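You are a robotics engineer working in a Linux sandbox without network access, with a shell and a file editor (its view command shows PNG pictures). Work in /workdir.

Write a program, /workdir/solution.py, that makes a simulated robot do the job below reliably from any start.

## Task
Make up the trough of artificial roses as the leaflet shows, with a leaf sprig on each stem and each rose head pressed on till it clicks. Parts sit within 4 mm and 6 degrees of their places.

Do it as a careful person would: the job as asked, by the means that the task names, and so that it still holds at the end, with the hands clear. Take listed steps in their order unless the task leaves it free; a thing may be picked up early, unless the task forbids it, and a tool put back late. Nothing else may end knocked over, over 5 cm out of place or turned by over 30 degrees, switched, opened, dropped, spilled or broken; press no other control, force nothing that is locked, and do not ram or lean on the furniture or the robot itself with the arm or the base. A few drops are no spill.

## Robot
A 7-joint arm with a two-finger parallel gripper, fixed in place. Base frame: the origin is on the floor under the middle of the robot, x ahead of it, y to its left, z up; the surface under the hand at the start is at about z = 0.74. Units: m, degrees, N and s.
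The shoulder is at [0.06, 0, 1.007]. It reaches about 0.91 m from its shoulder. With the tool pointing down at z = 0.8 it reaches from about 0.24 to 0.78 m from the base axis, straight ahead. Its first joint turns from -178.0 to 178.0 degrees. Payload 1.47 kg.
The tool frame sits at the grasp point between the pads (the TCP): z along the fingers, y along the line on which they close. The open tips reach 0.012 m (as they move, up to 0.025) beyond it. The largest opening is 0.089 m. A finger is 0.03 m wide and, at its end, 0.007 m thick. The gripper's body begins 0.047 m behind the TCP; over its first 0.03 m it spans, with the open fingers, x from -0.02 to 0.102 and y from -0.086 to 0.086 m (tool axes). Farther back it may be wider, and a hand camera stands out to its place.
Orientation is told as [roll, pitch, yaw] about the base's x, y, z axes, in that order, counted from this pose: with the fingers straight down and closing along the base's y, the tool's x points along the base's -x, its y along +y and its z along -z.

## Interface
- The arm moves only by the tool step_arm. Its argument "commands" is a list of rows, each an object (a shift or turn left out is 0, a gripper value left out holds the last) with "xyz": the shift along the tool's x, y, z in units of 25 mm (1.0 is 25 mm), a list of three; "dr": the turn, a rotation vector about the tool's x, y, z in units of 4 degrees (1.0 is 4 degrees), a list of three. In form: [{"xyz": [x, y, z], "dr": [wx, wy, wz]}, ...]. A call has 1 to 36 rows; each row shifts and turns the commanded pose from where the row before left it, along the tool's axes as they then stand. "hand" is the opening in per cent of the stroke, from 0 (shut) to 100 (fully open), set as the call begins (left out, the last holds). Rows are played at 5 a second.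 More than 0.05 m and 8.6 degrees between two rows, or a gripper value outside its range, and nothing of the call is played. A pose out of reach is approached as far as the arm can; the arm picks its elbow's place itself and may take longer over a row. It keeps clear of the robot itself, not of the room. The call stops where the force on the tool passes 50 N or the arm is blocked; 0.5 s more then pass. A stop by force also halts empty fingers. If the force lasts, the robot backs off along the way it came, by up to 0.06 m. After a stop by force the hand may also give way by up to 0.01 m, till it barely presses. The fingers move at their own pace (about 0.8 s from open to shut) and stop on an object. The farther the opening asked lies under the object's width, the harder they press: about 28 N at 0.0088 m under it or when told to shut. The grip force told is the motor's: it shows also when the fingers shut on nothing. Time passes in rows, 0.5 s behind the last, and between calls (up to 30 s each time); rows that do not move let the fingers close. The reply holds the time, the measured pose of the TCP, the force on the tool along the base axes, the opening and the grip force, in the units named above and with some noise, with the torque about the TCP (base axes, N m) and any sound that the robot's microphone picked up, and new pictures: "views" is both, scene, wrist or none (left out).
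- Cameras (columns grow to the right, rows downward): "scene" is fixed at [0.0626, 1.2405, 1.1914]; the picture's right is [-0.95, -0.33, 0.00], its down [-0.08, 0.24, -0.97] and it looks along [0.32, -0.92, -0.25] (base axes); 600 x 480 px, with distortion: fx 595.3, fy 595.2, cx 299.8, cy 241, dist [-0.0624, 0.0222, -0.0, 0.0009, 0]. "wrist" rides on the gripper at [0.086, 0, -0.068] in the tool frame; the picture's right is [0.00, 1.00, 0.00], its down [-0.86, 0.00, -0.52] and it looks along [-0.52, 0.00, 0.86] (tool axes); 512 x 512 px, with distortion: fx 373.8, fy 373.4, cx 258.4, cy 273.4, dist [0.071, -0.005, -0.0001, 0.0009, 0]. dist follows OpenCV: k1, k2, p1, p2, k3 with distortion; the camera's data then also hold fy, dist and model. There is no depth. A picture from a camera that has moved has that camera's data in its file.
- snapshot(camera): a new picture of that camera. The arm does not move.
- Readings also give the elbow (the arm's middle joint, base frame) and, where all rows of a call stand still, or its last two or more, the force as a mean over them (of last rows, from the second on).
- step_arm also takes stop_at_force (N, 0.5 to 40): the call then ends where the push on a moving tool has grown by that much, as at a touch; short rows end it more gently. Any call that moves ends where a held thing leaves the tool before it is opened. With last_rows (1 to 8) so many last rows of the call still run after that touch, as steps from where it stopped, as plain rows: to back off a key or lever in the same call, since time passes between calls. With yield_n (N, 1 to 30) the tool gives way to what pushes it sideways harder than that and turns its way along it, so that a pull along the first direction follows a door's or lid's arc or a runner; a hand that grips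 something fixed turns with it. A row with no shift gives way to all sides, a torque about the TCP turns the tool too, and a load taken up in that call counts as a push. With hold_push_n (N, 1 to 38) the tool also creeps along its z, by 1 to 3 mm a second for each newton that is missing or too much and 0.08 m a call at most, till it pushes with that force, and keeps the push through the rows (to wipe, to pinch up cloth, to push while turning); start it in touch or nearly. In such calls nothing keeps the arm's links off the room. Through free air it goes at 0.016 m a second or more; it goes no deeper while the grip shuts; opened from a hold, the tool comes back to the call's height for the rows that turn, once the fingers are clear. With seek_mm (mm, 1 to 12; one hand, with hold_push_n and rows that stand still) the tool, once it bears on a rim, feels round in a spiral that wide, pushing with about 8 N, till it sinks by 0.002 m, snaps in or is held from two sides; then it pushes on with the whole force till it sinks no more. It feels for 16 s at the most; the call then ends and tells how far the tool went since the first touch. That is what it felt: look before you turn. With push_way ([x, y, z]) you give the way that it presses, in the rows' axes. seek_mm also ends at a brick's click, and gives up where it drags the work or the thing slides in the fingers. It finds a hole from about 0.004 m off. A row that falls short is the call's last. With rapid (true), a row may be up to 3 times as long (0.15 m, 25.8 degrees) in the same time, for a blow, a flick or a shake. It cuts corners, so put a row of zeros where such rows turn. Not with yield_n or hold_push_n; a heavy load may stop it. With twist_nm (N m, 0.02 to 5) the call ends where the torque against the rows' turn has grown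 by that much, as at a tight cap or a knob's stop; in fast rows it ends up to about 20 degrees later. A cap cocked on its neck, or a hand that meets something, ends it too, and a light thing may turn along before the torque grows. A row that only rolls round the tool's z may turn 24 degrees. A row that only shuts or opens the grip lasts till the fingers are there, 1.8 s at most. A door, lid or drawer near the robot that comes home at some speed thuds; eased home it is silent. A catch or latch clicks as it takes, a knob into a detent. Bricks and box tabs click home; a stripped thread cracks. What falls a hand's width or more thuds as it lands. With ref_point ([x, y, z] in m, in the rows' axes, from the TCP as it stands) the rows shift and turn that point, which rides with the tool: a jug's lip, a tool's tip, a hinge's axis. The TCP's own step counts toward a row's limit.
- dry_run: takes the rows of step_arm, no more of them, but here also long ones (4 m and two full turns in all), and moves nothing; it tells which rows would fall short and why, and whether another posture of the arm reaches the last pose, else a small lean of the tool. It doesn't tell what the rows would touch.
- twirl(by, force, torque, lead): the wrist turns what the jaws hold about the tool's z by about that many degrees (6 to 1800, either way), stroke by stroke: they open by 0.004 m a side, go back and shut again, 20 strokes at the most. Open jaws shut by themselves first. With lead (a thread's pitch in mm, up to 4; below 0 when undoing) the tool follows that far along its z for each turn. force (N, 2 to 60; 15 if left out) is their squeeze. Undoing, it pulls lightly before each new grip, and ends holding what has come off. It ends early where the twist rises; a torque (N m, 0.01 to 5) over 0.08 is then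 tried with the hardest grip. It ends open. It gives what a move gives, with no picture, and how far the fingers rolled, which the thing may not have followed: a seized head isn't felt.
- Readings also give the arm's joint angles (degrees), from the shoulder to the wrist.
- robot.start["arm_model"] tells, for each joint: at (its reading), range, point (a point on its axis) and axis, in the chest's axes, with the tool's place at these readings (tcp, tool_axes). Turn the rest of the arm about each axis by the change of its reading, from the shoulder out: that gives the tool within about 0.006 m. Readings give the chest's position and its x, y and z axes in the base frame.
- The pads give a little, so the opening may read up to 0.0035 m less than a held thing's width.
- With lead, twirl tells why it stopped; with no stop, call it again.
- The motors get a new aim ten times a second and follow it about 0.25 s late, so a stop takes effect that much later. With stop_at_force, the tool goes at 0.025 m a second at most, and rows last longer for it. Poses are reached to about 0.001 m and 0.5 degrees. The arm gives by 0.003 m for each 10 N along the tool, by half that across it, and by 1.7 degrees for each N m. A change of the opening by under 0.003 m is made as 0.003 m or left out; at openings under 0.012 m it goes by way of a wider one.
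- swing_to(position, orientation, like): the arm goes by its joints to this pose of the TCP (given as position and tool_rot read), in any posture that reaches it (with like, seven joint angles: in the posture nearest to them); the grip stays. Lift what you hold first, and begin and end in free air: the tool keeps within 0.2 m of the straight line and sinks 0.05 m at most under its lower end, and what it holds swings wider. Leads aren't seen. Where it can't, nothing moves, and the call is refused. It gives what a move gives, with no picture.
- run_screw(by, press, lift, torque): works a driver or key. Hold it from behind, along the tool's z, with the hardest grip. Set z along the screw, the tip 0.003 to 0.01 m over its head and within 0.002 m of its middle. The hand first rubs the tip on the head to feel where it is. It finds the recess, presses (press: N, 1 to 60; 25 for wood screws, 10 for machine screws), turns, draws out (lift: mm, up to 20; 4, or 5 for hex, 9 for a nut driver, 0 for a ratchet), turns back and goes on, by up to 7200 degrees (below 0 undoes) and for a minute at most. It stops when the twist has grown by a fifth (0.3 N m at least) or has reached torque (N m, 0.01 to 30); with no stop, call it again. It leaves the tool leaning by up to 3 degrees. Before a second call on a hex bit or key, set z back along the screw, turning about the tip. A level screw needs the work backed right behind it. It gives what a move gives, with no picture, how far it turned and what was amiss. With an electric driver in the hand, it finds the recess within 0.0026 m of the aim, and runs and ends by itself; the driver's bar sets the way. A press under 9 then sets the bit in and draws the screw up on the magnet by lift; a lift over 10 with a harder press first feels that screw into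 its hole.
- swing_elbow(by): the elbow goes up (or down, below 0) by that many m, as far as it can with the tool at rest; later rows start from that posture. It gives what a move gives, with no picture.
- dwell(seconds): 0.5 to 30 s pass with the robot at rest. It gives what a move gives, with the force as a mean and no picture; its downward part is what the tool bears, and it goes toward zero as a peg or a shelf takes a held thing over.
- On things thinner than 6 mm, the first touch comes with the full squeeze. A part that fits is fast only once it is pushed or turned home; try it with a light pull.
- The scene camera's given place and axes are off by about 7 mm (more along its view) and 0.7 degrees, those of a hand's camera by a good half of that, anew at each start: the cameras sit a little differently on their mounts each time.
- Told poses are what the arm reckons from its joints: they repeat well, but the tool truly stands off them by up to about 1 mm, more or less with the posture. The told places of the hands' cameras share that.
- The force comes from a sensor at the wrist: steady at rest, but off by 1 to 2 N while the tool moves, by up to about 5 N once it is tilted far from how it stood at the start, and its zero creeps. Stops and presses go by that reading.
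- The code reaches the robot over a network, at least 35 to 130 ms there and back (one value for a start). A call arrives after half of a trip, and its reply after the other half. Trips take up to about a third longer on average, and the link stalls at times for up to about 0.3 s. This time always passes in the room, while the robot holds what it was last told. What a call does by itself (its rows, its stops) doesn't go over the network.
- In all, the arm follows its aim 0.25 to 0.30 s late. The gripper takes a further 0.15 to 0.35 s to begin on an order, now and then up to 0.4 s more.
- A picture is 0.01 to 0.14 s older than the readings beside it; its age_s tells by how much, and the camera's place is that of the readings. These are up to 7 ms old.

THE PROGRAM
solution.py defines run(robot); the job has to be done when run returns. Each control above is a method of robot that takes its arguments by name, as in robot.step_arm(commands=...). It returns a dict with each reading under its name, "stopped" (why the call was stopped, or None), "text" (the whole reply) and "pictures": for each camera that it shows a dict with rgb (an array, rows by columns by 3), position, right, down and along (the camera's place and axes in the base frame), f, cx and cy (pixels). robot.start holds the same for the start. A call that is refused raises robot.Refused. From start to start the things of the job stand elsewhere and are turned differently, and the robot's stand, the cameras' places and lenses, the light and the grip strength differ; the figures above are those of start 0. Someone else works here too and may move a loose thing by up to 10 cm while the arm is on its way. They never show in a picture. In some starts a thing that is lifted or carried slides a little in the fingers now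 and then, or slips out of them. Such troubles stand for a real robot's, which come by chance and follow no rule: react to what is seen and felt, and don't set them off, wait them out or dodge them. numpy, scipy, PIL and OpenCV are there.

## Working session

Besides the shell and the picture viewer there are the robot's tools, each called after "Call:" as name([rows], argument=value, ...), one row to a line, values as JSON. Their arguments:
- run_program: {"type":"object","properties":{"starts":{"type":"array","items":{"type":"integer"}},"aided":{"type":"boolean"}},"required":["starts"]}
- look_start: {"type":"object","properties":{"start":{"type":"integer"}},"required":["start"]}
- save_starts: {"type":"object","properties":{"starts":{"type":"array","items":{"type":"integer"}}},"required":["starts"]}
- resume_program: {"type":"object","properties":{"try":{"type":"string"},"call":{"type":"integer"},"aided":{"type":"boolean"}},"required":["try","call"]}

Start 0 reads:
clock: 0.0
position: [0.4193, -0.1959, 1.0251]
tool_rot: [0.0, 0.0, 0.0]
wrist_force: [0.0, 0.0, 0.0]
wrist_torque: [0.0, 0.0, 0.0]
grip_width: 0.0889
gripper_force: 0.0
joint angles: [-38.1, -13.5, 8.5, 121.3, 2.1, 72.1, 149.6]
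elbow: [0.051, 0.0169, 1.3039]
chest position: [0.0001, -0.0, 1.007]
chest axes: [[1.0, 0.0, 0.0], [0.0, 1.0, 0.0], [0.0, 0.0, 1.0]]
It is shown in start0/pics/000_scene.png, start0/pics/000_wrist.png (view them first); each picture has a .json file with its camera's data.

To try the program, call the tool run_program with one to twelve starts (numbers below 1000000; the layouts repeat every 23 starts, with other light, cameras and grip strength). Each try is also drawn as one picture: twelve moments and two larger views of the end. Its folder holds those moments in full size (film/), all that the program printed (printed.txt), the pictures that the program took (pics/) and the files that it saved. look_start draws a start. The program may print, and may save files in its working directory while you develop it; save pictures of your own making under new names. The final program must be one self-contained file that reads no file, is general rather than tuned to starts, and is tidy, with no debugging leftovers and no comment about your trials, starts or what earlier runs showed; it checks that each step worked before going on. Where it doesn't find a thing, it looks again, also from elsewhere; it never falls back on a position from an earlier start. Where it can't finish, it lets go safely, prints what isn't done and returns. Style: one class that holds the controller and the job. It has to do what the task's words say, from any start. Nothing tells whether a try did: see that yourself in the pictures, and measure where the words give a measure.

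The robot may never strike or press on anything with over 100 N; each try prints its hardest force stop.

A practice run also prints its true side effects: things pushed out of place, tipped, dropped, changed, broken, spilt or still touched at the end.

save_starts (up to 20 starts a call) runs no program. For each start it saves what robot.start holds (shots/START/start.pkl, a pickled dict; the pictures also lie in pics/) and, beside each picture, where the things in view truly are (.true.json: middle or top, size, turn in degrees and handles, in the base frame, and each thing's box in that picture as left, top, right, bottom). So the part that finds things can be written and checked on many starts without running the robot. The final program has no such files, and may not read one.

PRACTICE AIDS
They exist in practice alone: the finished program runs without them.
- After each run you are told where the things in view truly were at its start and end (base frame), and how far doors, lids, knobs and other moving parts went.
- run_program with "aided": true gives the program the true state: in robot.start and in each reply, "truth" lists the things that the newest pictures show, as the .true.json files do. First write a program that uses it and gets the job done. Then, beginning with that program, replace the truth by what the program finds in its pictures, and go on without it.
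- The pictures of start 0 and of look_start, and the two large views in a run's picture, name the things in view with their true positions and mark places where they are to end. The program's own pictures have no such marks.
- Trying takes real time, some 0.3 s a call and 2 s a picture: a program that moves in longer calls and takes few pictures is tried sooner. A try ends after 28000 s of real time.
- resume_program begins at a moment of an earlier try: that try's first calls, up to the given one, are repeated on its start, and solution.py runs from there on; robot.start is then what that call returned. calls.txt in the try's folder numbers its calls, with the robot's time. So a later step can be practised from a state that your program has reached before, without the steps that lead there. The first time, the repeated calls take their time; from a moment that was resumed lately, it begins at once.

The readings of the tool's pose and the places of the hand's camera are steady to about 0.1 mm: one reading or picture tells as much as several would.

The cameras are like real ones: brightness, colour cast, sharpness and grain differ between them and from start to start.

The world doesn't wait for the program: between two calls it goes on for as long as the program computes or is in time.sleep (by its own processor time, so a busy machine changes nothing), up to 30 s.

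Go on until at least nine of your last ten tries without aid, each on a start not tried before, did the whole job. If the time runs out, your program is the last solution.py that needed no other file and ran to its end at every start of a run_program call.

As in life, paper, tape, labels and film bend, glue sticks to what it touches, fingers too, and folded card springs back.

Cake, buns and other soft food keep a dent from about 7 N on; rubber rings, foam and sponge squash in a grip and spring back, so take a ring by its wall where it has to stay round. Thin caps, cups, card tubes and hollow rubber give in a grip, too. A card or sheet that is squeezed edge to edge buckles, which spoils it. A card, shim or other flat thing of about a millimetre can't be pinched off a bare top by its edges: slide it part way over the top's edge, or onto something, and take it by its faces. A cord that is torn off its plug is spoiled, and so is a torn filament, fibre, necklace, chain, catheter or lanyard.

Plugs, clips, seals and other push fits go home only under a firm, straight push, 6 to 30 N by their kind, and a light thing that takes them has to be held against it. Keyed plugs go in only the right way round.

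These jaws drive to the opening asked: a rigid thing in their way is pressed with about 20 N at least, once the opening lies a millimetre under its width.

```bash
cd /workdir; ls -laR . | head -50; cat start0/pics/*.json; nproc; free -g; python3 -c "import numpy, scipy, cv2, PIL; print(numpy.__version__, scipy.__version__, cv2.__version__, PIL.__version__)"; pip list 2>/dev/null
```

```text
.:
total 16
drwxr-xr-x  4 agent agent 4096 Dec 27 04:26 .
drwxr-xr-x 22 root  root  4096 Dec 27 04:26 ..
drwxr-xr-x  2 agent agent 4096 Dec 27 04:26 pics
drwxr-xr-x  3 agent agent 4096 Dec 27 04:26 start0

./pics:
total 8
drwxr-xr-x 2 agent agent 4096 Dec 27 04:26 .
drwxr-xr-x 4 agent agent 4096 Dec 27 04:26 ..

./start0:
total 12
drwxr-xr-x 3 agent agent 4096 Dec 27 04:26 .
drwxr-xr-x 4 agent agent 4096 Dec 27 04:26 ..
drwxr-xr-x 2 agent agent 4096 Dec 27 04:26 pics

./start0/pics:
total 652
drwxr-xr-x 2 agent agent   4096 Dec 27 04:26 .
drwxr-xr-x 3 agent agent   4096 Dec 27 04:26 ..
-rw-r--r-- 1 agent agent    275 Jan  1  1970 000_scene.json
-rw-r--r-- 1 agent agent 355276 Jan  1  1970 000_scene.png
-rw-r--r-- 1 agent agent    274 Jan  1  1970 000_wrist.json
-rw-r--r-- 1 agent agent 293594 Jan  1  1970 000_wrist.png
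{"position": [0.0626, 1.2405, 1.1914], "right": [-0.9454, -0.3259, 0.0], "down": [-0.0816, 0.2366, -0.9682], "along": [0.3155, -0.9153, -0.2502], "f": 595.3, "cx": 299.8, "cy": 241.0, "fy": 595.2, "dist": [-0.0624, 0.0222, -0.0, 0.0009, 0], "model": "radial", "age_s": 0.088}{"position": [0.3332, -0.1957, 1.0941], "right": [-0.0028, 1.0, -0.0009], "down": [0.8557, 0.0028, 0.5176], "along": [0.5176, 0.0008, -0.8557], "f": 373.8, "cx": 258.4, "cy": 273.4, "fy": 373.4, "dist": [0.071, -0.005, -0.0001, 0.0009, 0], "model": "radial", "age_s": 0.079}2
               total        used        free      shared  buff/cache   available
Mem:               3           0           3           0           0           3
Swap:              0           0           0
2.3.5 1.16.1 4.12.0 12.3.0
```

View /workdir/start0/pics/000_scene.png

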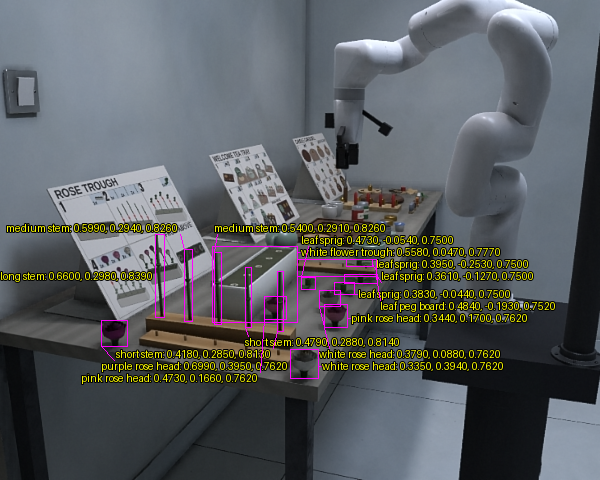

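View /workdir/start0/pics/000_wrist.png

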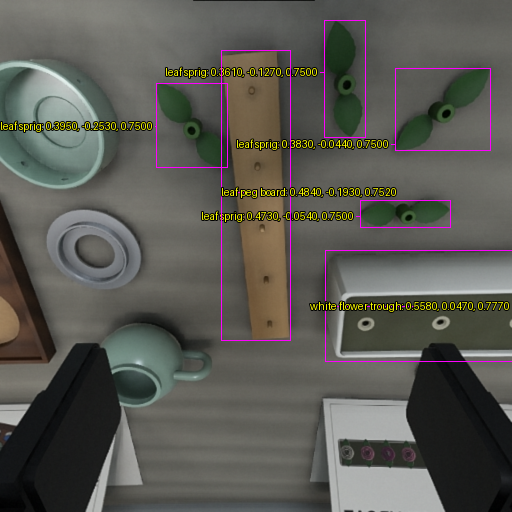

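Call:
save_starts(starts=[0,1,2,3,4,5,6,7,8,9,10,11])

```text
shots/0: start.pkl, pics/000_scene.true.json, pics/000_wrist.true.json
shots/1: start.pkl, pics/000_scene.true.json, pics/000_wrist.true.json
shots/2: start.pkl, pics/000_scene.true.json, pics/000_wrist.true.json
shots/3: start.pkl, pics/000_scene.true.json, pics/000_wrist.true.json
shots/4: start.pkl, pics/000_scene.true.json, pics/000_wrist.true.json
shots/5: start.pkl, pics/000_scene.true.json, pics/000_wrist.true.json
shots/6: start.pkl, pics/000_scene.true.json, pics/000_wrist.true.json
shots/7: start.pkl, pics/000_scene.true.json, pics/000_wrist.true.json
shots/8: start.pkl, pics/000_scene.true.json, pics/000_wrist.true.json
shots/9: start.pkl, pics/000_scene.true.json, pics/000_wrist.true.json
shots/10: start.pkl, pics/000_scene.true.json, pics/000_wrist.true.json
shots/11: start.pkl, pics/000_scene.true.json, pics/000_wrist.true.json
```

Call:
look_start(start=1)

```text
clock: 0.0
position: [-0.037, 0.4719, 1.0582]
tool_rot: [0.0, 0.0, 0.0]
wrist_force: [0.0, 0.0, 0.0]
wrist_torque: [0.0, 0.0, 0.0]
grip_width: 0.0888
gripper_force: 0.1
joint angles: [101.4, 0.4, 0.2, 101.5, 0.0, 78.1, -78.4]
elbow: [0.0491, 0.053, 1.3002]
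chest position: [0.0001, -0.0002, 1.0068]
chest axes: [[1.0, 0.0, 0.0], [0.0, 1.0, 0.0], [0.0, 0.0, 1.0]]
pictures: runs/002_start1/pics/000_scene.png, runs/002_start1/pics/000_wrist.png
```

```bash
cd /workdir; ls -R shots/0; cat shots/0/pics/000_scene.true.json; echo; cat shots/0/pics/000_wrist.true.json; python3 -c "
import pickle
d=pickle.load(open('shots/0/start.pkl','rb'))
for k,v in d.items():
    if k=='pictures':
        for c,p in v.items(): print(c,{a:(b if a!='rgb' else b.shape) for a,b in p.items()})
    else: print(k,v)
"
```

```text
shots/0:
pics
start.pkl

shots/0/pics:
000_scene.json
000_scene.png
000_scene.true.json
000_wrist.json
000_wrist.png
000_wrist.true.json
{"time_s": 0.0, "things": [{"name": "white flower trough", "centre": [0.558, 0.047, 0.777], "size": [0.335, 0.08, 0.074], "yaw": -88.0, "tilt": 0, "foot_top_z": [0.74, 0.814], "box": [212, 246, 297, 322]}, {"name": "short stem", "centre": [0.479, 0.288, 0.814], "size": [0.011, 0.011, 0.135], "yaw": -87.0, "tilt": 2, "foot_top_z": [0.746, 0.881], "box": [245, 267, 251, 327]}, {"name": "leaf sprig", "centre": [0.473, -0.054, 0.75], "size": [0.086, 0.024, 0.02], "yaw": -87.0, "tilt": 0, "foot_top_z": [0.74, 0.76], "box": [301, 277, 315, 289]}, {"name": "medium stem", "centre": [0.54, 0.291, 0.826], "size": [0.011, 0.011, 0.16], "yaw": -87.0, "tilt": 2, "foot_top_z": [0.746, 0.906], "box": [214, 252, 221, 324]}, {"name": "leaf sprig", "centre": [0.383, -0.044, 0.75], "size": [0.086, 0.024, 0.02], "yaw": -45.0, "tilt": 0, "foot_top_z": [0.74, 0.76], "box": [334, 282, 354, 294]}, {"name": "long stem", "centre": [0.66, 0.298, 0.839], "size": [0.011, 0.011, 0.185], "yaw": -87.0, "tilt": 2, "foot_top_z": [0.746, 0.931], "box": [155, 234, 164, 317]}, {"name": "leaf sprig", "centre": [0.361, -0.127, 0.75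], "size": [0.086, 0.024, 0.02], "yaw": 16.0, "tilt": 0, "foot_top_z": [0.74, 0.76], "box": [344, 274, 377, 283]}, {"name": "medium stem", "centre": [0.599, 0.294, 0.826], "size": [0.011, 0.011, 0.16], "yaw": -87.0, "tilt": 2, "foot_top_z": [0.746, 0.906], "box": [184, 249, 192, 321]}, {"name": "leaf sprig", "centre": [0.395, -0.253, 0.75], "size": [0.086, 0.024, 0.02], "yaw": -142.0, "tilt": 0, "foot_top_z": [0.74, 0.76], "box": [346, 259, 372, 266]}, {"name": "short stem", "centre": [0.418, 0.285, 0.813], "size": [0.011, 0.011, 0.135], "yaw": -87.0, "tilt": 0, "foot_top_z": [0.746, 0.881], "box": [277, 271, 283, 331]}, {"name": "white rose head", "centre": [0.379, 0.088, 0.762], "size": [0.043, 0.043, 0.044], "yaw": 45.0, "tilt": 0, "foot_top_z": [0.74, 0.784], "box": [319, 290, 340, 306]}, {"name": "pink rose head", "centre": [0.344, 0.17, 0.762], "size": [0.043, 0.043, 0.044], "yaw": -109.0, "tilt": 0, "foot_top_z": [0.74, 0.784], "box": [324, 304, 347, 327]}, {"name": "purple rose head", "centre": [0.699, 0.395, 0.762], "size": [0.043, 0.043, 0.044], "yaw": -5.0, "tilt": 0, "foot_top_z": [0.74, 0.784], "box": [101, 320, 127, 346]}, {"name": "pink rose head", "centre": [0.473, 0.166, 0.762], "size": [0.043, 0.043, 0.044], "yaw": -176.0, "tilt": 0, "foot_top_z": [0.74, 0.784], "box": [264, 296, 286, 319]}, {"name": "white rose head", "centre": [0.335, 0.394, 0.762], "size": [0.043, 0.043, 0.044], "yaw": 80.0, "tilt": 0, "foot_top_z": [0.74, 0.784], "box": [290, 349, 318, 378]}, {"name": "leaf peg board", "centre": [0.484, -0.193, 0.752], "size": [0.044, 0.29, 0.024], "yaw": -85.0, "tilt": 0, "foot_top_z": [0.74, 0.764], "box": [297, 259, 376, 276]}]}
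{"time_s": 0.0, "things": [{"name": "white flower trough", "centre": [0.558, 0.047, 0.777], "size": [0.335, 0.08, 0.074], "yaw": -88.0, "tilt": 0, "foot_top_z": [0.74, 0.814], "box": [325, 250, 533, 361]}, {"name": "short stem", "centre": [0.479, 0.288, 0.814], "size": [0.011, 0.011, 0.135], "yaw": -87.0, "tilt": 2, "foot_top_z": [0.746, 0.881]}, {"name": "leaf sprig", "centre": [0.473, -0.054, 0.75], "size": [0.086, 0.024, 0.02], "yaw": -87.0, "tilt": 0, "foot_top_z": [0.74, 0.76], "box": [360, 200, 450, 227]}, {"name": "medium stem", "centre": [0.54, 0.291, 0.826], "size": [0.011, 0.011, 0.16], "yaw": -87.0, "tilt": 2, "foot_top_z": [0.746, 0.906]}, {"name": "leaf sprig", "centre": [0.383, -0.044, 0.75], "size": [0.086, 0.024, 0.02], "yaw": -45.0, "tilt": 0, "foot_top_z": [0.74, 0.76], "box": [395, 68, 490, 150]}, {"name": "long stem", "centre": [0.66, 0.298, 0.839], "size": [0.011, 0.011, 0.185], "yaw": -87.0, "tilt": 2, "foot_top_z": [0.746, 0.931]}, {"name": "leaf sprig", "centre": [0.361, -0.127, 0.75], "size": [0.086, 0.024, 0.02], "yaw": 16.0, "tilt": 0, "foot_top_z": [0.74, 0.76], "box": [324, 20, 365, 137]}, {"name": "medium stem", "centre": [0.599, 0.294, 0.826], "size": [0.011, 0.011, 0.16], "yaw": -87.0, "tilt": 2, "foot_top_z": [0.746, 0.906]}, {"name": "leaf sprig", "centre": [0.395, -0.253, 0.75], "size": [0.086, 0.024, 0.02], "yaw": -142.0, "tilt": 0, "foot_top_z": [0.74, 0.76], "box": [156, 83, 227, 167]}, {"name": "short stem", "centre": [0.418, 0.285, 0.813], "size": [0.011, 0.011, 0.135], "yaw": -87.0, "tilt": 0, "foot_top_z": [0.746, 0.881]}, {"name": "white rose head", "centre": [0.379, 0.088, 0.762], "size": [0.043, 0.043, 0.044], "yaw": 45.0, "tilt": 0, "foot_top_z": [0.74, 0.784]}, {"name": "pink rose head", "centre": [0.344, 0.17, 0.762], "size":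 [0.043, 0.043, 0.044], "yaw": -109.0, "tilt": 0, "foot_top_z": [0.74, 0.784]}, {"name": "purple rose head", "centre": [0.699, 0.395, 0.762], "size": [0.043, 0.043, 0.044], "yaw": -5.0, "tilt": 0, "foot_top_z": [0.74, 0.784]}, {"name": "pink rose head", "centre": [0.473, 0.166, 0.762], "size": [0.043, 0.043, 0.044], "yaw": -176.0, "tilt": 0, "foot_top_z": [0.74, 0.784]}, {"name": "white rose head", "centre": [0.335, 0.394, 0.762], "size": [0.043, 0.043, 0.044], "yaw": 80.0, "tilt": 0, "foot_top_z": [0.74, 0.784]}, {"name": "leaf peg board", "centre": [0.484, -0.193, 0.752], "size": [0.044, 0.29, 0.024], "yaw": -85.0, "tilt": 0, "foot_top_z": [0.74, 0.764], "box": [221, 50, 290, 340]}]}stopped None
text clock: 0.0
position: [0.4193, -0.1959, 1.0251]
tool_rot: [0.0, 0.0, 0.0]
wrist_force: [0.0, 0.0, 0.0]
wrist_torque: [0.0, 0.0, 0.0]
grip_width: 0.0889
gripper_force: 0.0
joint angles: [-38.1, -13.5, 8.5, 121.3, 2.1, 72.1, 149.6]
elbow: [0.051, 0.0169, 1.3039]
chest position: [0.0001, -0.0, 1.007]
chest axes: [[1.0, 0.0, 0.0], [0.0, 1.0, 0.0], [0.0, 0.0, 1.0]]
clock 0.0
position [0.4193, -0.1959, 1.0251]
tool_rot [0.0, 0.0, 0.0]
wrist_force [0.0, 0.0, 0.0]
wrist_torque [0.0, 0.0, 0.0]
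grip_width 0.0889
gripper_force 0.0
joint angles [-38.1, -13.5, 8.5, 121.3, 2.1, 72.1, 149.6]
elbow [0.051, 0.0169, 1.3039]
chest position [0.0001, -0.0, 1.007]
chest axes [[1.0, 0.0, 0.0], [0.0, 1.0, 0.0], [0.0, 0.0, 1.0]]
scene {'position': array([0.0626, 1.2405, 1.1914]), 'right': array([-0.9454, -0.3259,  0.    ]), 'down': array([-0.0816,  0.2366, -0.9682]), 'along': array([ 0.3155, -0.9153, -0.2502]), 'f': 595.3, 'cx': 299.8, 'cy': 241.0, 'fy': 595.2, 'dist': array([-0.0624,  0.0222, -0.    ,  0.0009,  0.    ]), 'model': 'radial', 'age_s': 0.088, 'rgb': (480, 600, 3)}
wrist {'position': array([ 0.3332, -0.1957,  1.0941]), 'right': array([-2.8e-03,  1.0e+00, -9.0e-04]), 'down': array([0.8557, 0.0028, 0.5176]), 'along': array([ 5.176e-01,  8.000e-04, -8.557e-01]), 'f': 373.8, 'cx': 258.4, 'cy': 273.4, 'fy': 373.4, 'dist': array([ 0.071 , -0.005 , -0.0001,  0.0009,  0.    ]), 'model': 'radial', 'age_s': 0.079, 'rgb': (512, 512, 3)}
arm_model {'at': [-38.07, -13.5, 8.54, 121.31, 2.07, 72.07, 149.61], 'range': [[-175.0, 175.0], [-116.0, 118.0], [-175.0, 175.0], [-3.0, 181.0], [-175.0, 175.0], [-95.0, 178.0], [-175.0, 175.0]], 'point': [[0.06, 0.0, 0.0], [0.06, 0.0, 0.0], [0.0062, 0.0422, 0.2849], [0.0507, 0.0172, 0.297], [0.3538, -0.1574, 0.2652], [0.3538, -0.1574, 0.2652], [0.4193, -0.1958, 0.1682]], 'axis': [[0.0, 0.0, 1.0], [0.6167, 0.7872, 0.0], [-0.1838, 0.1439, 0.9724], [0.4961, 0.8676, -0.0347], [0.8205, -0.4815, -0.3081], [0.506, 0.8625, -0.0003], [-0.0003, -0.0002, -1.0]], 'slides': [False, False, False, False, False, False, False], 'tcp': [0.4192, -0.1959, 0.0184], 'tool_axes': [[-1.0, 0.0002, 0.0003], [0.0002, 1.0, -0.0002], [-0.0003, -0.0002, -1.0]]}
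```

View /workdir/runs/002_start1/pics/000_scene.png

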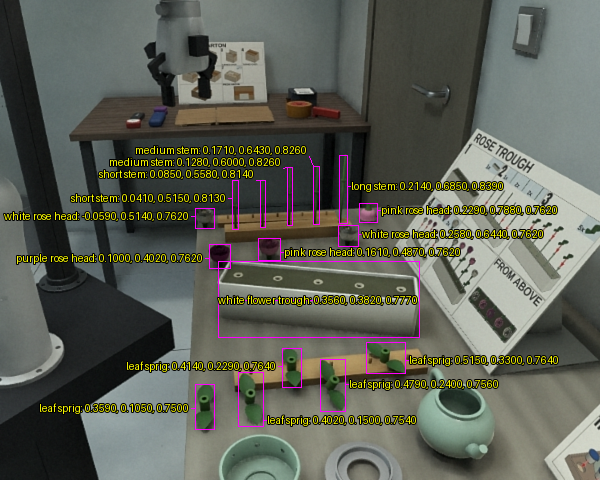

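View /workdir/runs/002_start1/pics/000_wrist.png

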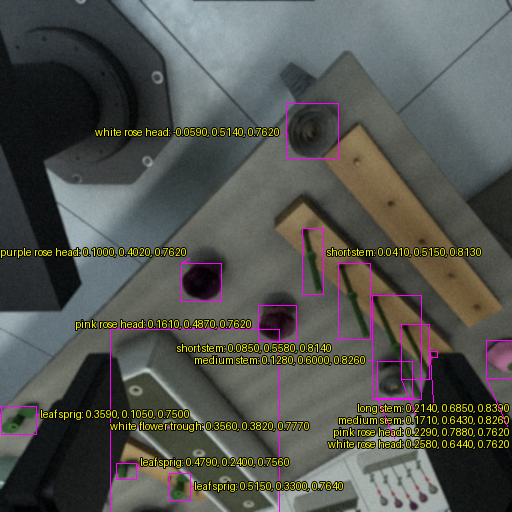

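Call:
save_starts(starts=[12,13,14,15,16,17,18,19,20,21,22])

```text
shots/12: start.pkl, pics/000_scene.true.json, pics/000_wrist.true.json
shots/13: start.pkl, pics/000_scene.true.json, pics/000_wrist.true.json
shots/14: start.pkl, pics/000_scene.true.json, pics/000_wrist.true.json
shots/15: start.pkl, pics/000_scene.true.json, pics/000_wrist.true.json
shots/16: start.pkl, pics/000_scene.true.json, pics/000_wrist.true.json
shots/17: start.pkl, pics/000_scene.true.json, pics/000_wrist.true.json
shots/18: start.pkl, pics/000_scene.true.json, pics/000_wrist.true.json
shots/19: start.pkl, pics/000_scene.true.json, pics/000_wrist.true.json
shots/20: start.pkl, pics/000_scene.true.json, pics/000_wrist.true.json
shots/21: start.pkl, pics/000_scene.true.json, pics/000_wrist.true.json
shots/22: start.pkl, pics/000_scene.true.json, pics/000_wrist.true.json
```

```bash
cd /workdir; mkdir -p dev; cat > dev/montage.py <<'E'
import pickle,sys,numpy as np,cv2
def mont(ims,cols):
    h=max(i.shape[0] for i in ims); w=max(i.shape[1] for i in ims)
    rows=(len(ims)+cols-1)//cols
    M=np.zeros((rows*h,cols*w,3),np.uint8)
    for k,i in enumerate(ims):
        M[k//cols*h:k//cols*h+i.shape[0],k%cols*w:k%cols*w+i.shape[1]]=i
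    return M
if __name__=='__main__':
    for cam in ['scene','wrist']:
        for b in range(0,12,6):
            ims=[]
            for s in range(b,b+6):
                d=pickle.load(open(f'shots/{s}/start.pkl','rb'))
                im=d['pictures'][cam]['rgb'][:,:,::-1].copy()
                cv2.putText(im,str(s),(5,25),0,0.9,(0,255,255),2)
                ims.append(im)
            cv2.imwrite(f'dev/m_{cam}_{b}.png',mont(ims,3))
E
python3 dev/montage.py
```

```text
(no output)
```

View /workdir/dev/m_scene_0.png

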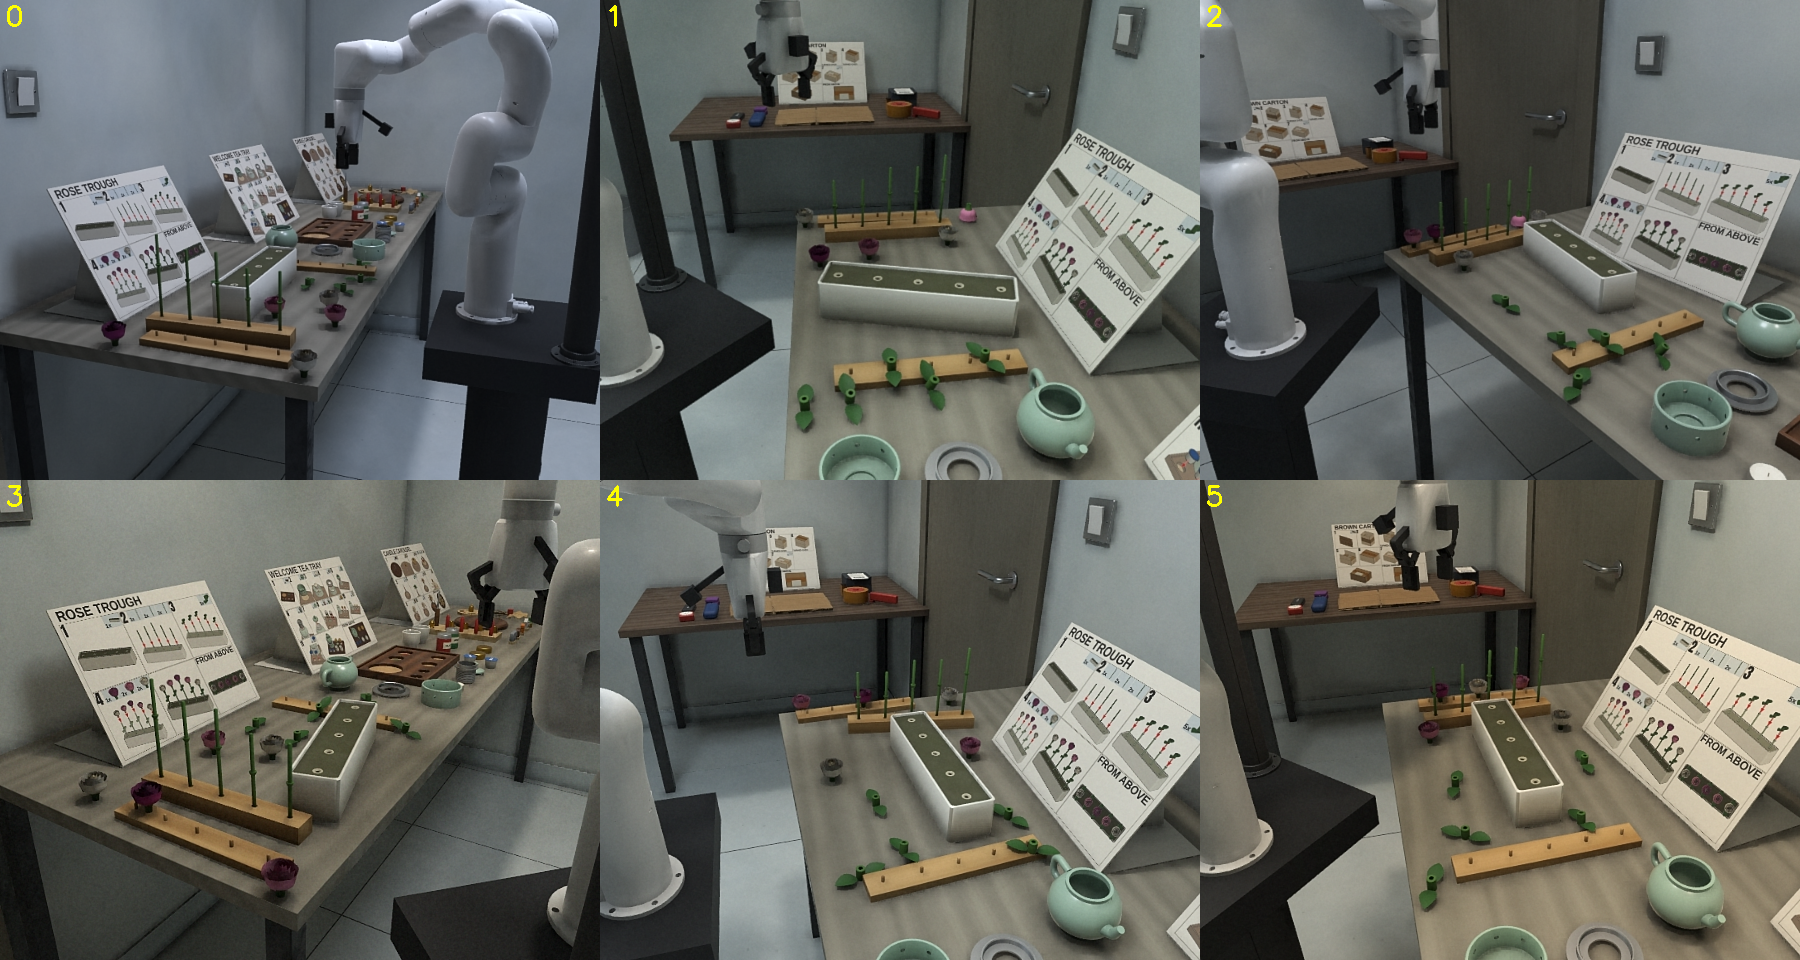

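View /workdir/dev/m_wrist_0.png

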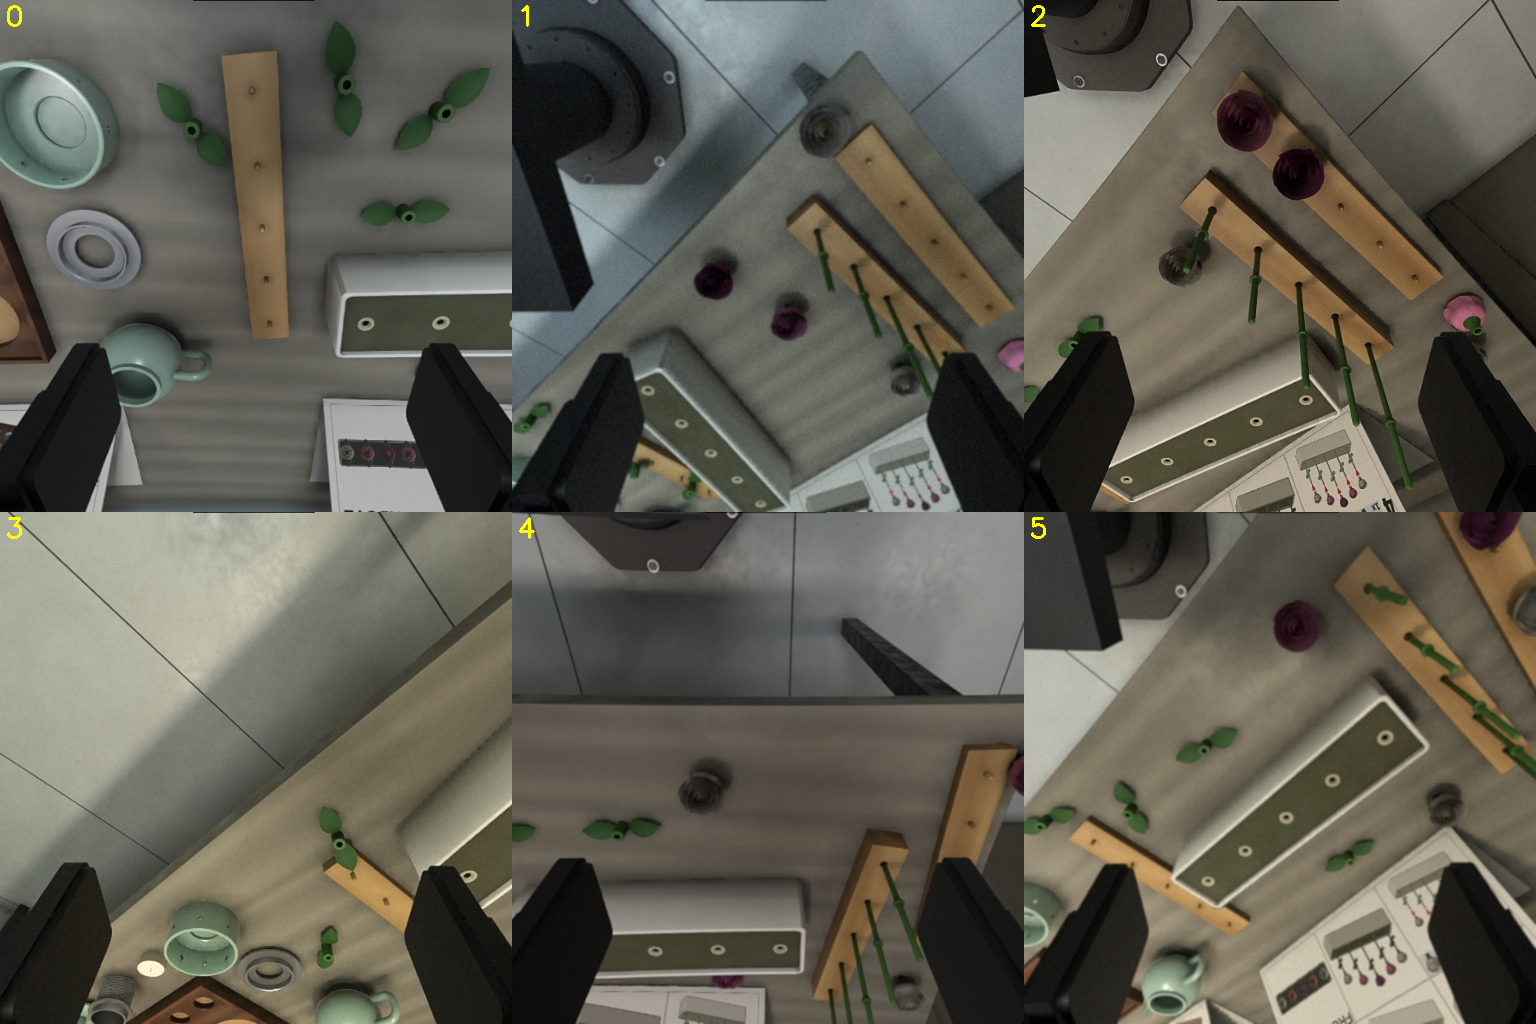

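```bash
cd /workdir; cat > dev/tab.py <<'E'
import json,pickle,sys
import numpy as np
for s in map(int,sys.argv[1:]):
    d=pickle.load(open(f'shots/{s}/start.pkl','rb'))
    T={}
    for cam in ['scene','wrist']:
        for t in json.load(open(f'shots/{s}/pics/000_{cam}.true.json'))['things']:
            T[(t['name'],tuple(t['centre']))]=t
    print('==',s,d['position'],d['tool_rot'],d['chest position'],np.round(d['pictures']['scene']['position'],2))
    for k in sorted(T):
        t=T[k]
        extra={a:b for a,b in t.items() if a not in('name','centre','size','yaw','tilt','foot_top_z','box')}
        print('  ',t['name'][:14].ljust(14),t['centre'],'r=%.2f'%np.hypot(t['centre'][0]-.06,t['centre'][1]),t['yaw'],t['tilt'],t['foot_top_z'],extra or '')
E
python3 dev/tab.py 0 1 2 3 4 5
```

```text
== 0 [0.4193, -0.1959, 1.0251] [0.0, 0.0, 0.0] [0.0001, -0.0, 1.007] [0.06 1.24 1.19]
   leaf peg board [0.484, -0.193, 0.752] r=0.47 -85.0 0 [0.74, 0.764] 
   leaf sprig     [0.361, -0.127, 0.75] r=0.33 16.0 0 [0.74, 0.76] 
   leaf sprig     [0.383, -0.044, 0.75] r=0.33 -45.0 0 [0.74, 0.76] 
   leaf sprig     [0.395, -0.253, 0.75] r=0.42 -142.0 0 [0.74, 0.76] 
   leaf sprig     [0.473, -0.054, 0.75] r=0.42 -87.0 0 [0.74, 0.76] 
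   long stem      [0.66, 0.298, 0.839] r=0.67 -87.0 2 [0.746, 0.931] 
   medium stem    [0.54, 0.291, 0.826] r=0.56 -87.0 2 [0.746, 0.906] 
   medium stem    [0.599, 0.294, 0.826] r=0.61 -87.0 2 [0.746, 0.906] 
   pink rose head [0.344, 0.17, 0.762] r=0.33 -109.0 0 [0.74, 0.784] 
   pink rose head [0.473, 0.166, 0.762] r=0.45 -176.0 0 [0.74, 0.784] 
   purple rose he [0.699, 0.395, 0.762] r=0.75 -5.0 0 [0.74, 0.784] 
   short stem     [0.418, 0.285, 0.813] r=0.46 -87.0 0 [0.746, 0.881] 
   short stem     [0.479, 0.288, 0.814] r=0.51 -87.0 2 [0.746, 0.881] 
   white flower t [0.558, 0.047, 0.777] r=0.50 -88.0 0 [0.74, 0.814] 
   white rose hea [0.335, 0.394, 0.762] r=0.48 80.0 0 [0.74, 0.784] 
   white rose hea [0.379, 0.088, 0.762] r=0.33 45.0 0 [0.74, 0.784] 
== 1 [-0.037, 0.4719, 1.0582] [0.0, 0.0, 0.0] [0.0001, -0.0002, 1.0068] [ 0.76 -0.23  1.26]
   leaf sprig     [0.359, 0.105, 0.75] r=0.32 -47.0 0 [0.74, 0.76] 
   leaf sprig     [0.402, 0.15, 0.754] r=0.37 144.0 14 [0.733, 0.774] 
   leaf sprig     [0.414, 0.229, 0.764] r=0.42 -45.0 0 [0.754, 0.774] 
   leaf sprig     [0.479, 0.24, 0.756] r=0.48 -36.0 23 [0.731, 0.781] 
   leaf sprig     [0.515, 0.33, 0.764] r=0.56 161.0 0 [0.754, 0.774] 
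   long stem      [0.214, 0.685, 0.839] r=0.70 -45.0 2 [0.746, 0.931] 
   medium stem    [0.128, 0.6, 0.826] r=0.60 -45.0 2 [0.746, 0.906] 
   medium stem    [0.171, 0.643, 0.826] r=0.65 -45.0 2 [0.746, 0.906] 
   pink rose head [0.161, 0.487, 0.762] r=0.50 -85.0 0 [0.74, 0.784] 
   pink rose head [0.229, 0.788, 0.762] r=0.81 -71.0 180 [0.74, 0.784] 
   purple rose he [0.1, 0.402, 0.762] r=0.40 -136.0 0 [0.74, 0.784] 
   short stem     [0.041, 0.515, 0.813] r=0.52 -45.0 0 [0.746, 0.881] 
   short stem     [0.085, 0.558, 0.814] r=0.56 -45.0 2 [0.746, 0.881] 
   white flower t [0.356, 0.382, 0.777] r=0.48 -152.0 0 [0.74, 0.814] 
   white rose hea [-0.059, 0.514, 0.762] r=0.53 -66.0 0 [0.74, 0.784] 
   white rose hea [0.258, 0.644, 0.762] r=0.67 -141.0 0 [0.74, 0.784] 
== 2 [0.2017, 0.4388, 1.0368] [0.0, 0.0, 0.0] [0.0, 0.0001, 1.007] [ 0.57 -0.6   1.18]
   leaf sprig     [0.43, 0.191, 0.75] r=0.42 -44.0 0 [0.74, 0.76] 
   leaf sprig     [0.541, 0.078, 0.754] r=0.49 -55.0 13 [0.734, 0.773] 
   leaf sprig     [0.572, -0.026, 0.75] r=0.51 -108.0 0 [0.74, 0.76] 
   leaf sprig     [0.61, 0.07, 0.764] r=0.55 -51.0 0 [0.754, 0.774] 
   leaf sprig     [0.699, 0.077, 0.752] r=0.64 -86.0 30 [0.729, 0.775] 
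   long stem      [0.426, 0.544, 0.839] r=0.66 -45.0 2 [0.746, 0.931] 
   medium stem    [0.34, 0.459, 0.826] r=0.54 -45.0 2 [0.746, 0.906] 
   medium stem    [0.383, 0.501, 0.826] r=0.60 -45.0 2 [0.746, 0.906] 
   pink rose head [0.171, 0.411, 0.776] r=0.43 -3.0 0 [0.754, 0.798] 
   pink rose head [0.387, 0.654, 0.762] r=0.73 156.0 180 [0.74, 0.784] 
   purple rose he [0.212, 0.454, 0.776] r=0.48 37.0 0 [0.754, 0.798] 
   short stem     [0.253, 0.373, 0.813] r=0.42 -45.0 0 [0.746, 0.881] 
   short stem     [0.298, 0.416, 0.814] r=0.48 -45.0 2 [0.746, 0.881] 
   white flower t [0.546, 0.351, 0.777] r=0.60 -57.0 0 [0.74, 0.814] 
   white rose hea [0.313, 0.337, 0.762] r=0.42 -11.0 0 [0.74, 0.784] 
   white rose hea [0.44, 0.663, 0.762] r=0.76 41.0 0 [0.74, 0.784] 
== 3 [0.4467, -0.0872, 1.0097] [0.0, 0.0, 0.0] [-0.0001, 0.0003, 1.0068] [-0.34  0.45  1.2 ]
   leaf sprig     [0.625, 0.001, 0.754] r=0.57 27.0 14 [0.734, 0.774] 
   leaf sprig     [0.643, 0.22, 0.75] r=0.62 136.0 0 [0.74, 0.76] 
   leaf sprig     [0.728, 0.287, 0.75] r=0.73 145.0 0 [0.74, 0.76] 
   leaf sprig     [0.751, 0.145, 0.763] r=0.71 124.0 27 [0.733, 0.792] 
   leaf sprig     [0.821, 0.008, 0.75] r=0.76 -2.0 0 [0.74, 0.76] 
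   long stem      [0.497, 0.48, 0.839] r=0.65 -44.0 2 [0.746, 0.931] 
   medium stem    [0.414, 0.393, 0.826] r=0.53 -44.0 2 [0.746, 0.906] 
   medium stem    [0.455, 0.437, 0.826] r=0.59 -44.0 2 [0.746, 0.906] 
   pink rose head [0.202, 0.346, 0.762] r=0.37 175.0 0 [0.74, 0.784] 
   pink rose head [0.621, 0.383, 0.762] r=0.68 -11.0 0 [0.74, 0.784] 
   purple rose he [0.414, 0.501, 0.776] r=0.61 62.0 0 [0.754, 0.798] 
   short stem     [0.329, 0.306, 0.813] r=0.41 -44.0 0 [0.746, 0.881] 
   short stem     [0.372, 0.35, 0.814] r=0.47 -44.0 2 [0.746, 0.881] 
   white flower t [0.5, 0.182, 0.777] r=0.48 150.0 0 [0.74, 0.814] 
   white rose hea [0.493, 0.585, 0.762] r=0.73 -3.0 0 [0.74, 0.784] 
   white rose hea [0.574, 0.283, 0.762] r=0.59 106.0 0 [0.74, 0.784] 
== 4 [0.2658, 0.2632, 1.0136] [0.0, 0.1, 0.0] [0.0001, -0.0001, 1.0069] [ 0.26 -0.6   1.29]
   leaf sprig     [0.376, -0.065, 0.75] r=0.32 16.0 0 [0.74, 0.76] 
   leaf sprig     [0.442, 0.102, 0.75] r=0.40 94.0 0 [0.74, 0.76] 
   leaf sprig     [0.453, -0.031, 0.752] r=0.39 -77.0 14 [0.732, 0.771] 
   leaf sprig     [0.643, -0.097, 0.764] r=0.59 -32.0 0 [0.754, 0.774] 
   leaf sprig     [0.655, 0.004, 0.75] r=0.60 115.0 0 [0.74, 0.76] 
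   long stem      [0.713, 0.349, 0.839] r=0.74 -99.0 2 [0.746, 0.931] 
   medium stem    [0.595, 0.369, 0.826] r=0.65 -99.0 2 [0.746, 0.906] 
   medium stem    [0.654, 0.359, 0.826] r=0.69 -99.0 2 [0.746, 0.906] 
   pink rose head [0.359, 0.509, 0.762] r=0.59 55.0 0 [0.74, 0.784] 
   pink rose head [0.67, 0.209, 0.762] r=0.64 148.0 0 [0.74, 0.784] 
   purple rose he [0.505, 0.476, 0.776] r=0.65 -163.0 0 [0.754, 0.798] 
   short stem     [0.475, 0.39, 0.813] r=0.57 -99.0 0 [0.746, 0.881] 
   short stem     [0.535, 0.379, 0.814] r=0.61 -99.0 2 [0.746, 0.881] 
   white flower t [0.565, 0.137, 0.777] r=0.52 -89.0 0 [0.74, 0.814] 
   white rose hea [0.38, 0.2, 0.762] r=0.38 -59.0 0 [0.74, 0.784] 
   white rose hea [0.723, 0.46, 0.762] r=0.81 122.0 0 [0.74, 0.784] 
== 5 [0.1663, 0.4025, 1.0884] [0.0, 0.0, 0.0] [-0.0002, -0.0, 1.007] [ 0.7  -0.3   1.27]
   leaf sprig     [0.269, 0.313, 0.75] r=0.38 116.0 0 [0.74, 0.76] 
   leaf sprig     [0.36, 0.206, 0.75] r=0.36 12.0 0 [0.74, 0.76] 
   leaf sprig     [0.378, 0.093, 0.75] r=0.33 113.0 0 [0.74, 0.76] 
   leaf sprig     [0.444, 0.501, 0.75] r=0.63 -50.0 0 [0.74, 0.76] 
   leaf sprig     [0.506, 0.327, 0.753] r=0.55 -42.0 12 [0.734, 0.771] 
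   long stem      [0.269, 0.658, 0.839] r=0.69 -43.0 2 [0.746, 0.931] 
   medium stem    [0.186, 0.571, 0.826] r=0.58 -43.0 2 [0.746, 0.906] 
   medium stem    [0.227, 0.615, 0.826] r=0.64 -43.0 2 [0.746, 0.906] 
   pink rose head [0.133, 0.417, 0.762] r=0.42 -153.0 0 [0.74, 0.784] 
   pink rose head [0.181, 0.734, 0.762] r=0.74 -127.0 0 [0.74, 0.784] 
   purple rose he [0.054, 0.566, 0.776] r=0.57 -115.0 0 [0.754, 0.798] 
   short stem     [0.102, 0.482, 0.813] r=0.48 -43.0 0 [0.746, 0.881] 
   short stem     [0.145, 0.527, 0.814] r=0.53 -43.0 2 [0.746, 0.881] 
   white flower t [0.33, 0.408, 0.777] r=0.49 -45.0 0 [0.74, 0.814] 
   white rose hea [0.12, 0.632, 0.776] r=0.63 112.0 0 [0.754, 0.798] 
   white rose hea [0.347, 0.609, 0.762] r=0.67 -134.0 0 [0.74, 0.784] 
```

```bash
cd /workdir; cat > dev/tab2.py <<'E'
import json,pickle,sys
import numpy as np
for s in map(int,sys.argv[1:]):
    d=pickle.load(open(f'shots/{s}/start.pkl','rb'))
    T={}
    for cam in ['scene','wrist']:
        for t in json.load(open(f'shots/{s}/pics/000_{cam}.true.json'))['things']:
            T[(t['name'],tuple(t['centre']))]=t
    L=list(T.values())
    r=lambda t:np.hypot(t['centre'][0]-.06,t['centre'][1])
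    tr=[t for t in L if 'trough' in t['name']]
    st=[t for t in L if 'stem' in t['name']]
    print(s,'tcp',np.round(d['position'],2).tolist(),'trough',[(t['centre'][:2],t['yaw'],t['name'][:5]) for t in tr],'stems',len(st),st[0]['yaw'],'r %.2f-%.2f'%(min(map(r,st)),max(map(r,st))), set(t['name'] for t in L if not any(k in t['name'] for k in['stem','sprig','head','trough'])))
    print('    sprigs',' '.join('%.2f/%d/%d'%(r(t),t['centre'][2]*1000,t['tilt']) for t in L if 'sprig' in t['name']),'| heads',' '.join('%s%.2f/%d/%d'%(t['name'][:2],r(t),t['centre'][2]*1000,t['tilt']) for t in L if 'head' in t['name']))
E
python3 dev/tab2.py $(seq 0 22)
```

```text
0 tcp [0.42, -0.2, 1.03] trough [([0.558, 0.047], -88.0, 'white')] stems 5 -87.0 r 0.46-0.67 {'leaf peg board'}
    sprigs 0.42/750/0 0.33/750/0 0.33/750/0 0.42/750/0 | heads wh0.33/762/0 pi0.33/762/0 pu0.75/762/0 pi0.45/762/0 wh0.48/762/0
1 tcp [-0.04, 0.47, 1.06] trough [([0.356, 0.382], -152.0, 'white')] stems 5 -45.0 r 0.52-0.70 set()
    sprigs 0.37/754/14 0.42/764/0 0.48/756/23 0.32/750/0 0.56/764/0 | heads wh0.53/762/0 pi0.50/762/0 pu0.40/762/0 pi0.81/762/180 wh0.67/762/0
2 tcp [0.2, 0.44, 1.04] trough [([0.546, 0.351], -57.0, 'white')] stems 5 -45.0 r 0.42-0.66 set()
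    sprigs 0.42/750/0 0.55/764/0 0.64/752/30 0.49/754/13 0.51/750/0 | heads wh0.42/762/0 pi0.43/776/0 pu0.48/776/0 pi0.73/762/180 wh0.76/762/0
3 tcp [0.45, -0.09, 1.01] trough [([0.5, 0.182], 150.0, 'white')] stems 5 -44.0 r 0.41-0.65 set()
    sprigs 0.57/754/14 0.76/750/0 0.71/763/27 0.73/750/0 0.62/750/0 | heads wh0.59/762/0 pi0.37/762/0 pu0.61/776/0 pi0.68/762/0 wh0.73/762/0
4 tcp [0.27, 0.26, 1.01] trough [([0.565, 0.137], -89.0, 'white')] stems 5 -99.0 r 0.57-0.74 set()
    sprigs 0.32/750/0 0.39/752/14 0.60/750/0 0.59/764/0 0.40/750/0 | heads wh0.81/762/0 pi0.59/762/0 pu0.65/776/0 pi0.64/762/0 wh0.38/762/0
5 tcp [0.17, 0.4, 1.09] trough [([0.33, 0.408], -45.0, 'white')] stems 5 -43.0 r 0.48-0.69 set()
    sprigs 0.38/750/0 0.36/750/0 0.55/753/12 0.63/750/0 0.33/750/0 | heads wh0.67/762/0 pi0.42/762/0 pu0.57/776/0 pi0.74/762/0 wh0.63/776/0
6 tcp [0.36, 0.16, 1.09] trough [([0.271, 0.379], 96.0, 'white')] stems 5 -45.0 r 0.53-0.73 set()
    sprigs 0.32/751/12 0.49/750/0 0.62/750/0 0.54/764/0 0.62/750/0 | heads wh0.73/776/0 pi0.57/762/0 pu0.63/776/0 pi0.83/756/64 wh0.68/776/0
7 tcp [-0.03, 0.46, 1.11] trough [([0.351, 0.449], -45.0, 'white')] stems 5 -44.0 r 0.54-0.75 set()
    sprigs 0.37/750/0 0.61/750/0 0.36/750/0 0.64/764/0 0.68/750/0 | heads wh0.40/762/0 pi0.46/762/0 pu0.61/776/0 pi0.83/762/0 wh0.66/776/0
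8 tcp [0.02, 0.41, 1.08] trough [([0.295, 0.332], -38.0, 'white')] stems 5 -45.0 r 0.49-0.70 set()
    sprigs 0.53/750/0 0.64/750/0 0.51/751/10 0.62/750/0 0.70/750/0 | heads wh0.60/762/0 pi0.48/762/0 pu0.67/762/0 pi0.60/762/0 wh0.67/762/0
9 tcp [0.17, 0.4, 1.09] trough [([0.467, 0.464], -24.0, 'white')] stems 5 -39.0 r 0.50-0.73 set()
    sprigs 0.39/750/0 0.50/750/0 0.63/750/0 0.43/750/0 0.45/750/0 | heads wh0.47/762/0 pi0.49/762/0 pu0.68/776/0 pi0.82/762/0 wh0.43/762/0
10 tcp [0.36, 0.39, 1.09] trough [([0.428, 0.491], -48.0, 'white')] stems 5 -45.0 r 0.56-0.77 set()
    sprigs 0.44/750/0 0.52/750/0 0.49/750/0 0.45/750/0 0.73/750/0 | heads wh0.85/762/0 pi0.58/762/0 pu0.66/776/0 pi0.76/762/0 wh0.51/762/0
11 tcp [0.37, 0.13, 1.11] trough [([0.433, 0.377], -45.0, 'white')] stems 5 -45.0 r 0.46-0.68 set()
    sprigs 0.38/750/0 0.56/751/10 0.47/751/9 0.64/764/0 0.42/750/0 | heads wh0.77/762/0 pi0.35/762/0 pu0.44/762/0 pi0.69/762/0 wh0.61/776/0
12 tcp [0.02, 0.45, 1.1] trough [([0.274, 0.508], -45.0, 'white')] stems 5 -46.0 r 0.62-0.81 set()
    sprigs 0.41/750/0 0.36/751/11 0.37/750/0 0.52/754/15 0.62/750/0 | heads wh0.72/762/0 pi0.46/762/0 pu0.43/762/0 pi0.79/762/0 wh0.68/776/0
13 tcp [0.13, 0.36, 1.1] trough [([0.349, 0.458], 155.0, 'white')] stems 5 -45.0 r 0.52-0.72 set()
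    sprigs 0.47/750/0 0.36/750/0 0.67/764/0 0.37/750/0 0.55/752/28 | heads wh0.71/762/0 pi0.61/762/0 pu0.66/776/0 pi0.82/776/0 wh0.73/776/0
14 tcp [0.39, 0.36, 1.03] trough [([0.234, 0.489], 39.0, 'white')] stems 5 -46.0 r 0.47-0.66 set()
    sprigs 0.53/750/0 0.40/750/0 0.69/750/0 0.30/750/0 0.58/750/0 | heads wh0.78/762/0 pi0.32/762/0 pu0.57/776/0 pi0.67/776/0 wh0.61/776/0
15 tcp [0.38, 0.27, 1.07] trough [([0.355, 0.412], -40.0, 'white')] stems 5 -44.0 r 0.49-0.70 set()
    sprigs 0.64/750/0 0.36/750/0 0.54/764/0 0.62/750/0 0.35/750/0 | heads wh0.67/776/0 pi0.51/762/0 pu0.44/762/0 pi0.65/762/0 wh0.38/762/0
16 tcp [0.05, 0.44, 1.1] trough [([0.392, 0.388], 135.0, 'white')] stems 5 -44.0 r 0.58-0.80 set()
    sprigs 0.45/750/0 0.62/750/0 0.71/750/0 0.63/750/0 0.53/764/0 | heads wh0.77/762/0 pi0.39/762/0 pu0.59/776/0 pi0.83/762/0 wh0.68/762/0
17 tcp [0.34, 0.39, 1.05] trough [([0.548, 0.089], -88.0, 'white')] stems 5 -89.0 r 0.43-0.63 set()
    sprigs 0.37/750/0 0.32/750/0 0.40/750/0 0.60/750/0 0.62/750/0 | heads wh0.70/776/0 pi0.49/762/0 pu0.40/762/0 pi0.46/762/0 wh0.65/762/0
18 tcp [0.28, 0.29, 1.01] trough [([0.354, 0.466], -47.0, 'white')] stems 5 -44.0 r 0.53-0.73 set()
    sprigs 0.51/750/0 0.36/750/0 0.68/750/0 0.60/764/0 0.71/750/2 | heads wh0.69/762/0 pi0.43/762/0 pu0.36/762/0 pi0.58/776/0 wh0.83/762/0
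19 tcp [0.38, 0.34, 1.07] trough [([0.542, 0.063], -90.0, 'white')] stems 5 -94.0 r 0.45-0.65 set()
    sprigs 0.39/750/0 0.42/750/0 0.40/750/0 0.52/750/0 0.31/750/0 | heads wh0.60/762/0 pi0.48/762/0 pu0.39/762/0 pi0.75/762/0 wh0.54/776/0
20 tcp [0.46, 0.08, 1.03] trough [([0.587, 0.137], -93.0, 'white')] stems 5 -91.0 r 0.54-0.72 set()
    sprigs 0.42/750/0 0.51/750/0 0.36/750/0 0.68/750/0 0.74/750/0 | heads wh0.49/762/0 pi0.57/762/0 pu0.41/762/0 pi0.71/762/0 wh0.49/762/0
21 tcp [-0.01, 0.4, 1.04] trough [([0.379, 0.421], -40.0, 'white')] stems 5 -45.0 r 0.45-0.65 set()
    sprigs 0.33/750/0 0.38/750/0 0.32/751/9 0.45/750/0 0.65/750/0 | heads wh0.43/762/0 pi0.54/776/0 pu0.72/776/0 pi0.63/776/0 wh0.44/762/0
22 tcp [0.19, 0.38, 1.09] trough [([0.416, 0.437], -45.0, 'white')] stems 5 -43.0 r 0.50-0.72 set()
    sprigs 0.56/754/18 0.47/750/0 0.43/750/0 0.48/750/0 0.67/750/0 | heads wh0.80/762/0 pi0.42/762/0 pu0.62/776/0 pi0.68/762/0 wh0.48/762/0
```

```bash
cd /workdir; python3 -c "
import cv2,pickle
d=pickle.load(open('shots/5/start.pkl','rb'))
im=d['pictures']['scene']['rgb'][110:360,370:600,::-1]
d=pickle.load(open('shots/2/start.pkl','rb'))
im2=d['pictures']['scene']['rgb'][90:340,370:600,::-1]
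import numpy as np
cv2.imwrite('dev/a.png',cv2.resize(np.hstack([im,im2]),None,fx=3.5,fy=3.5,interpolation=cv2.INTER_CUBIC))"
```

```text
(no output)
```

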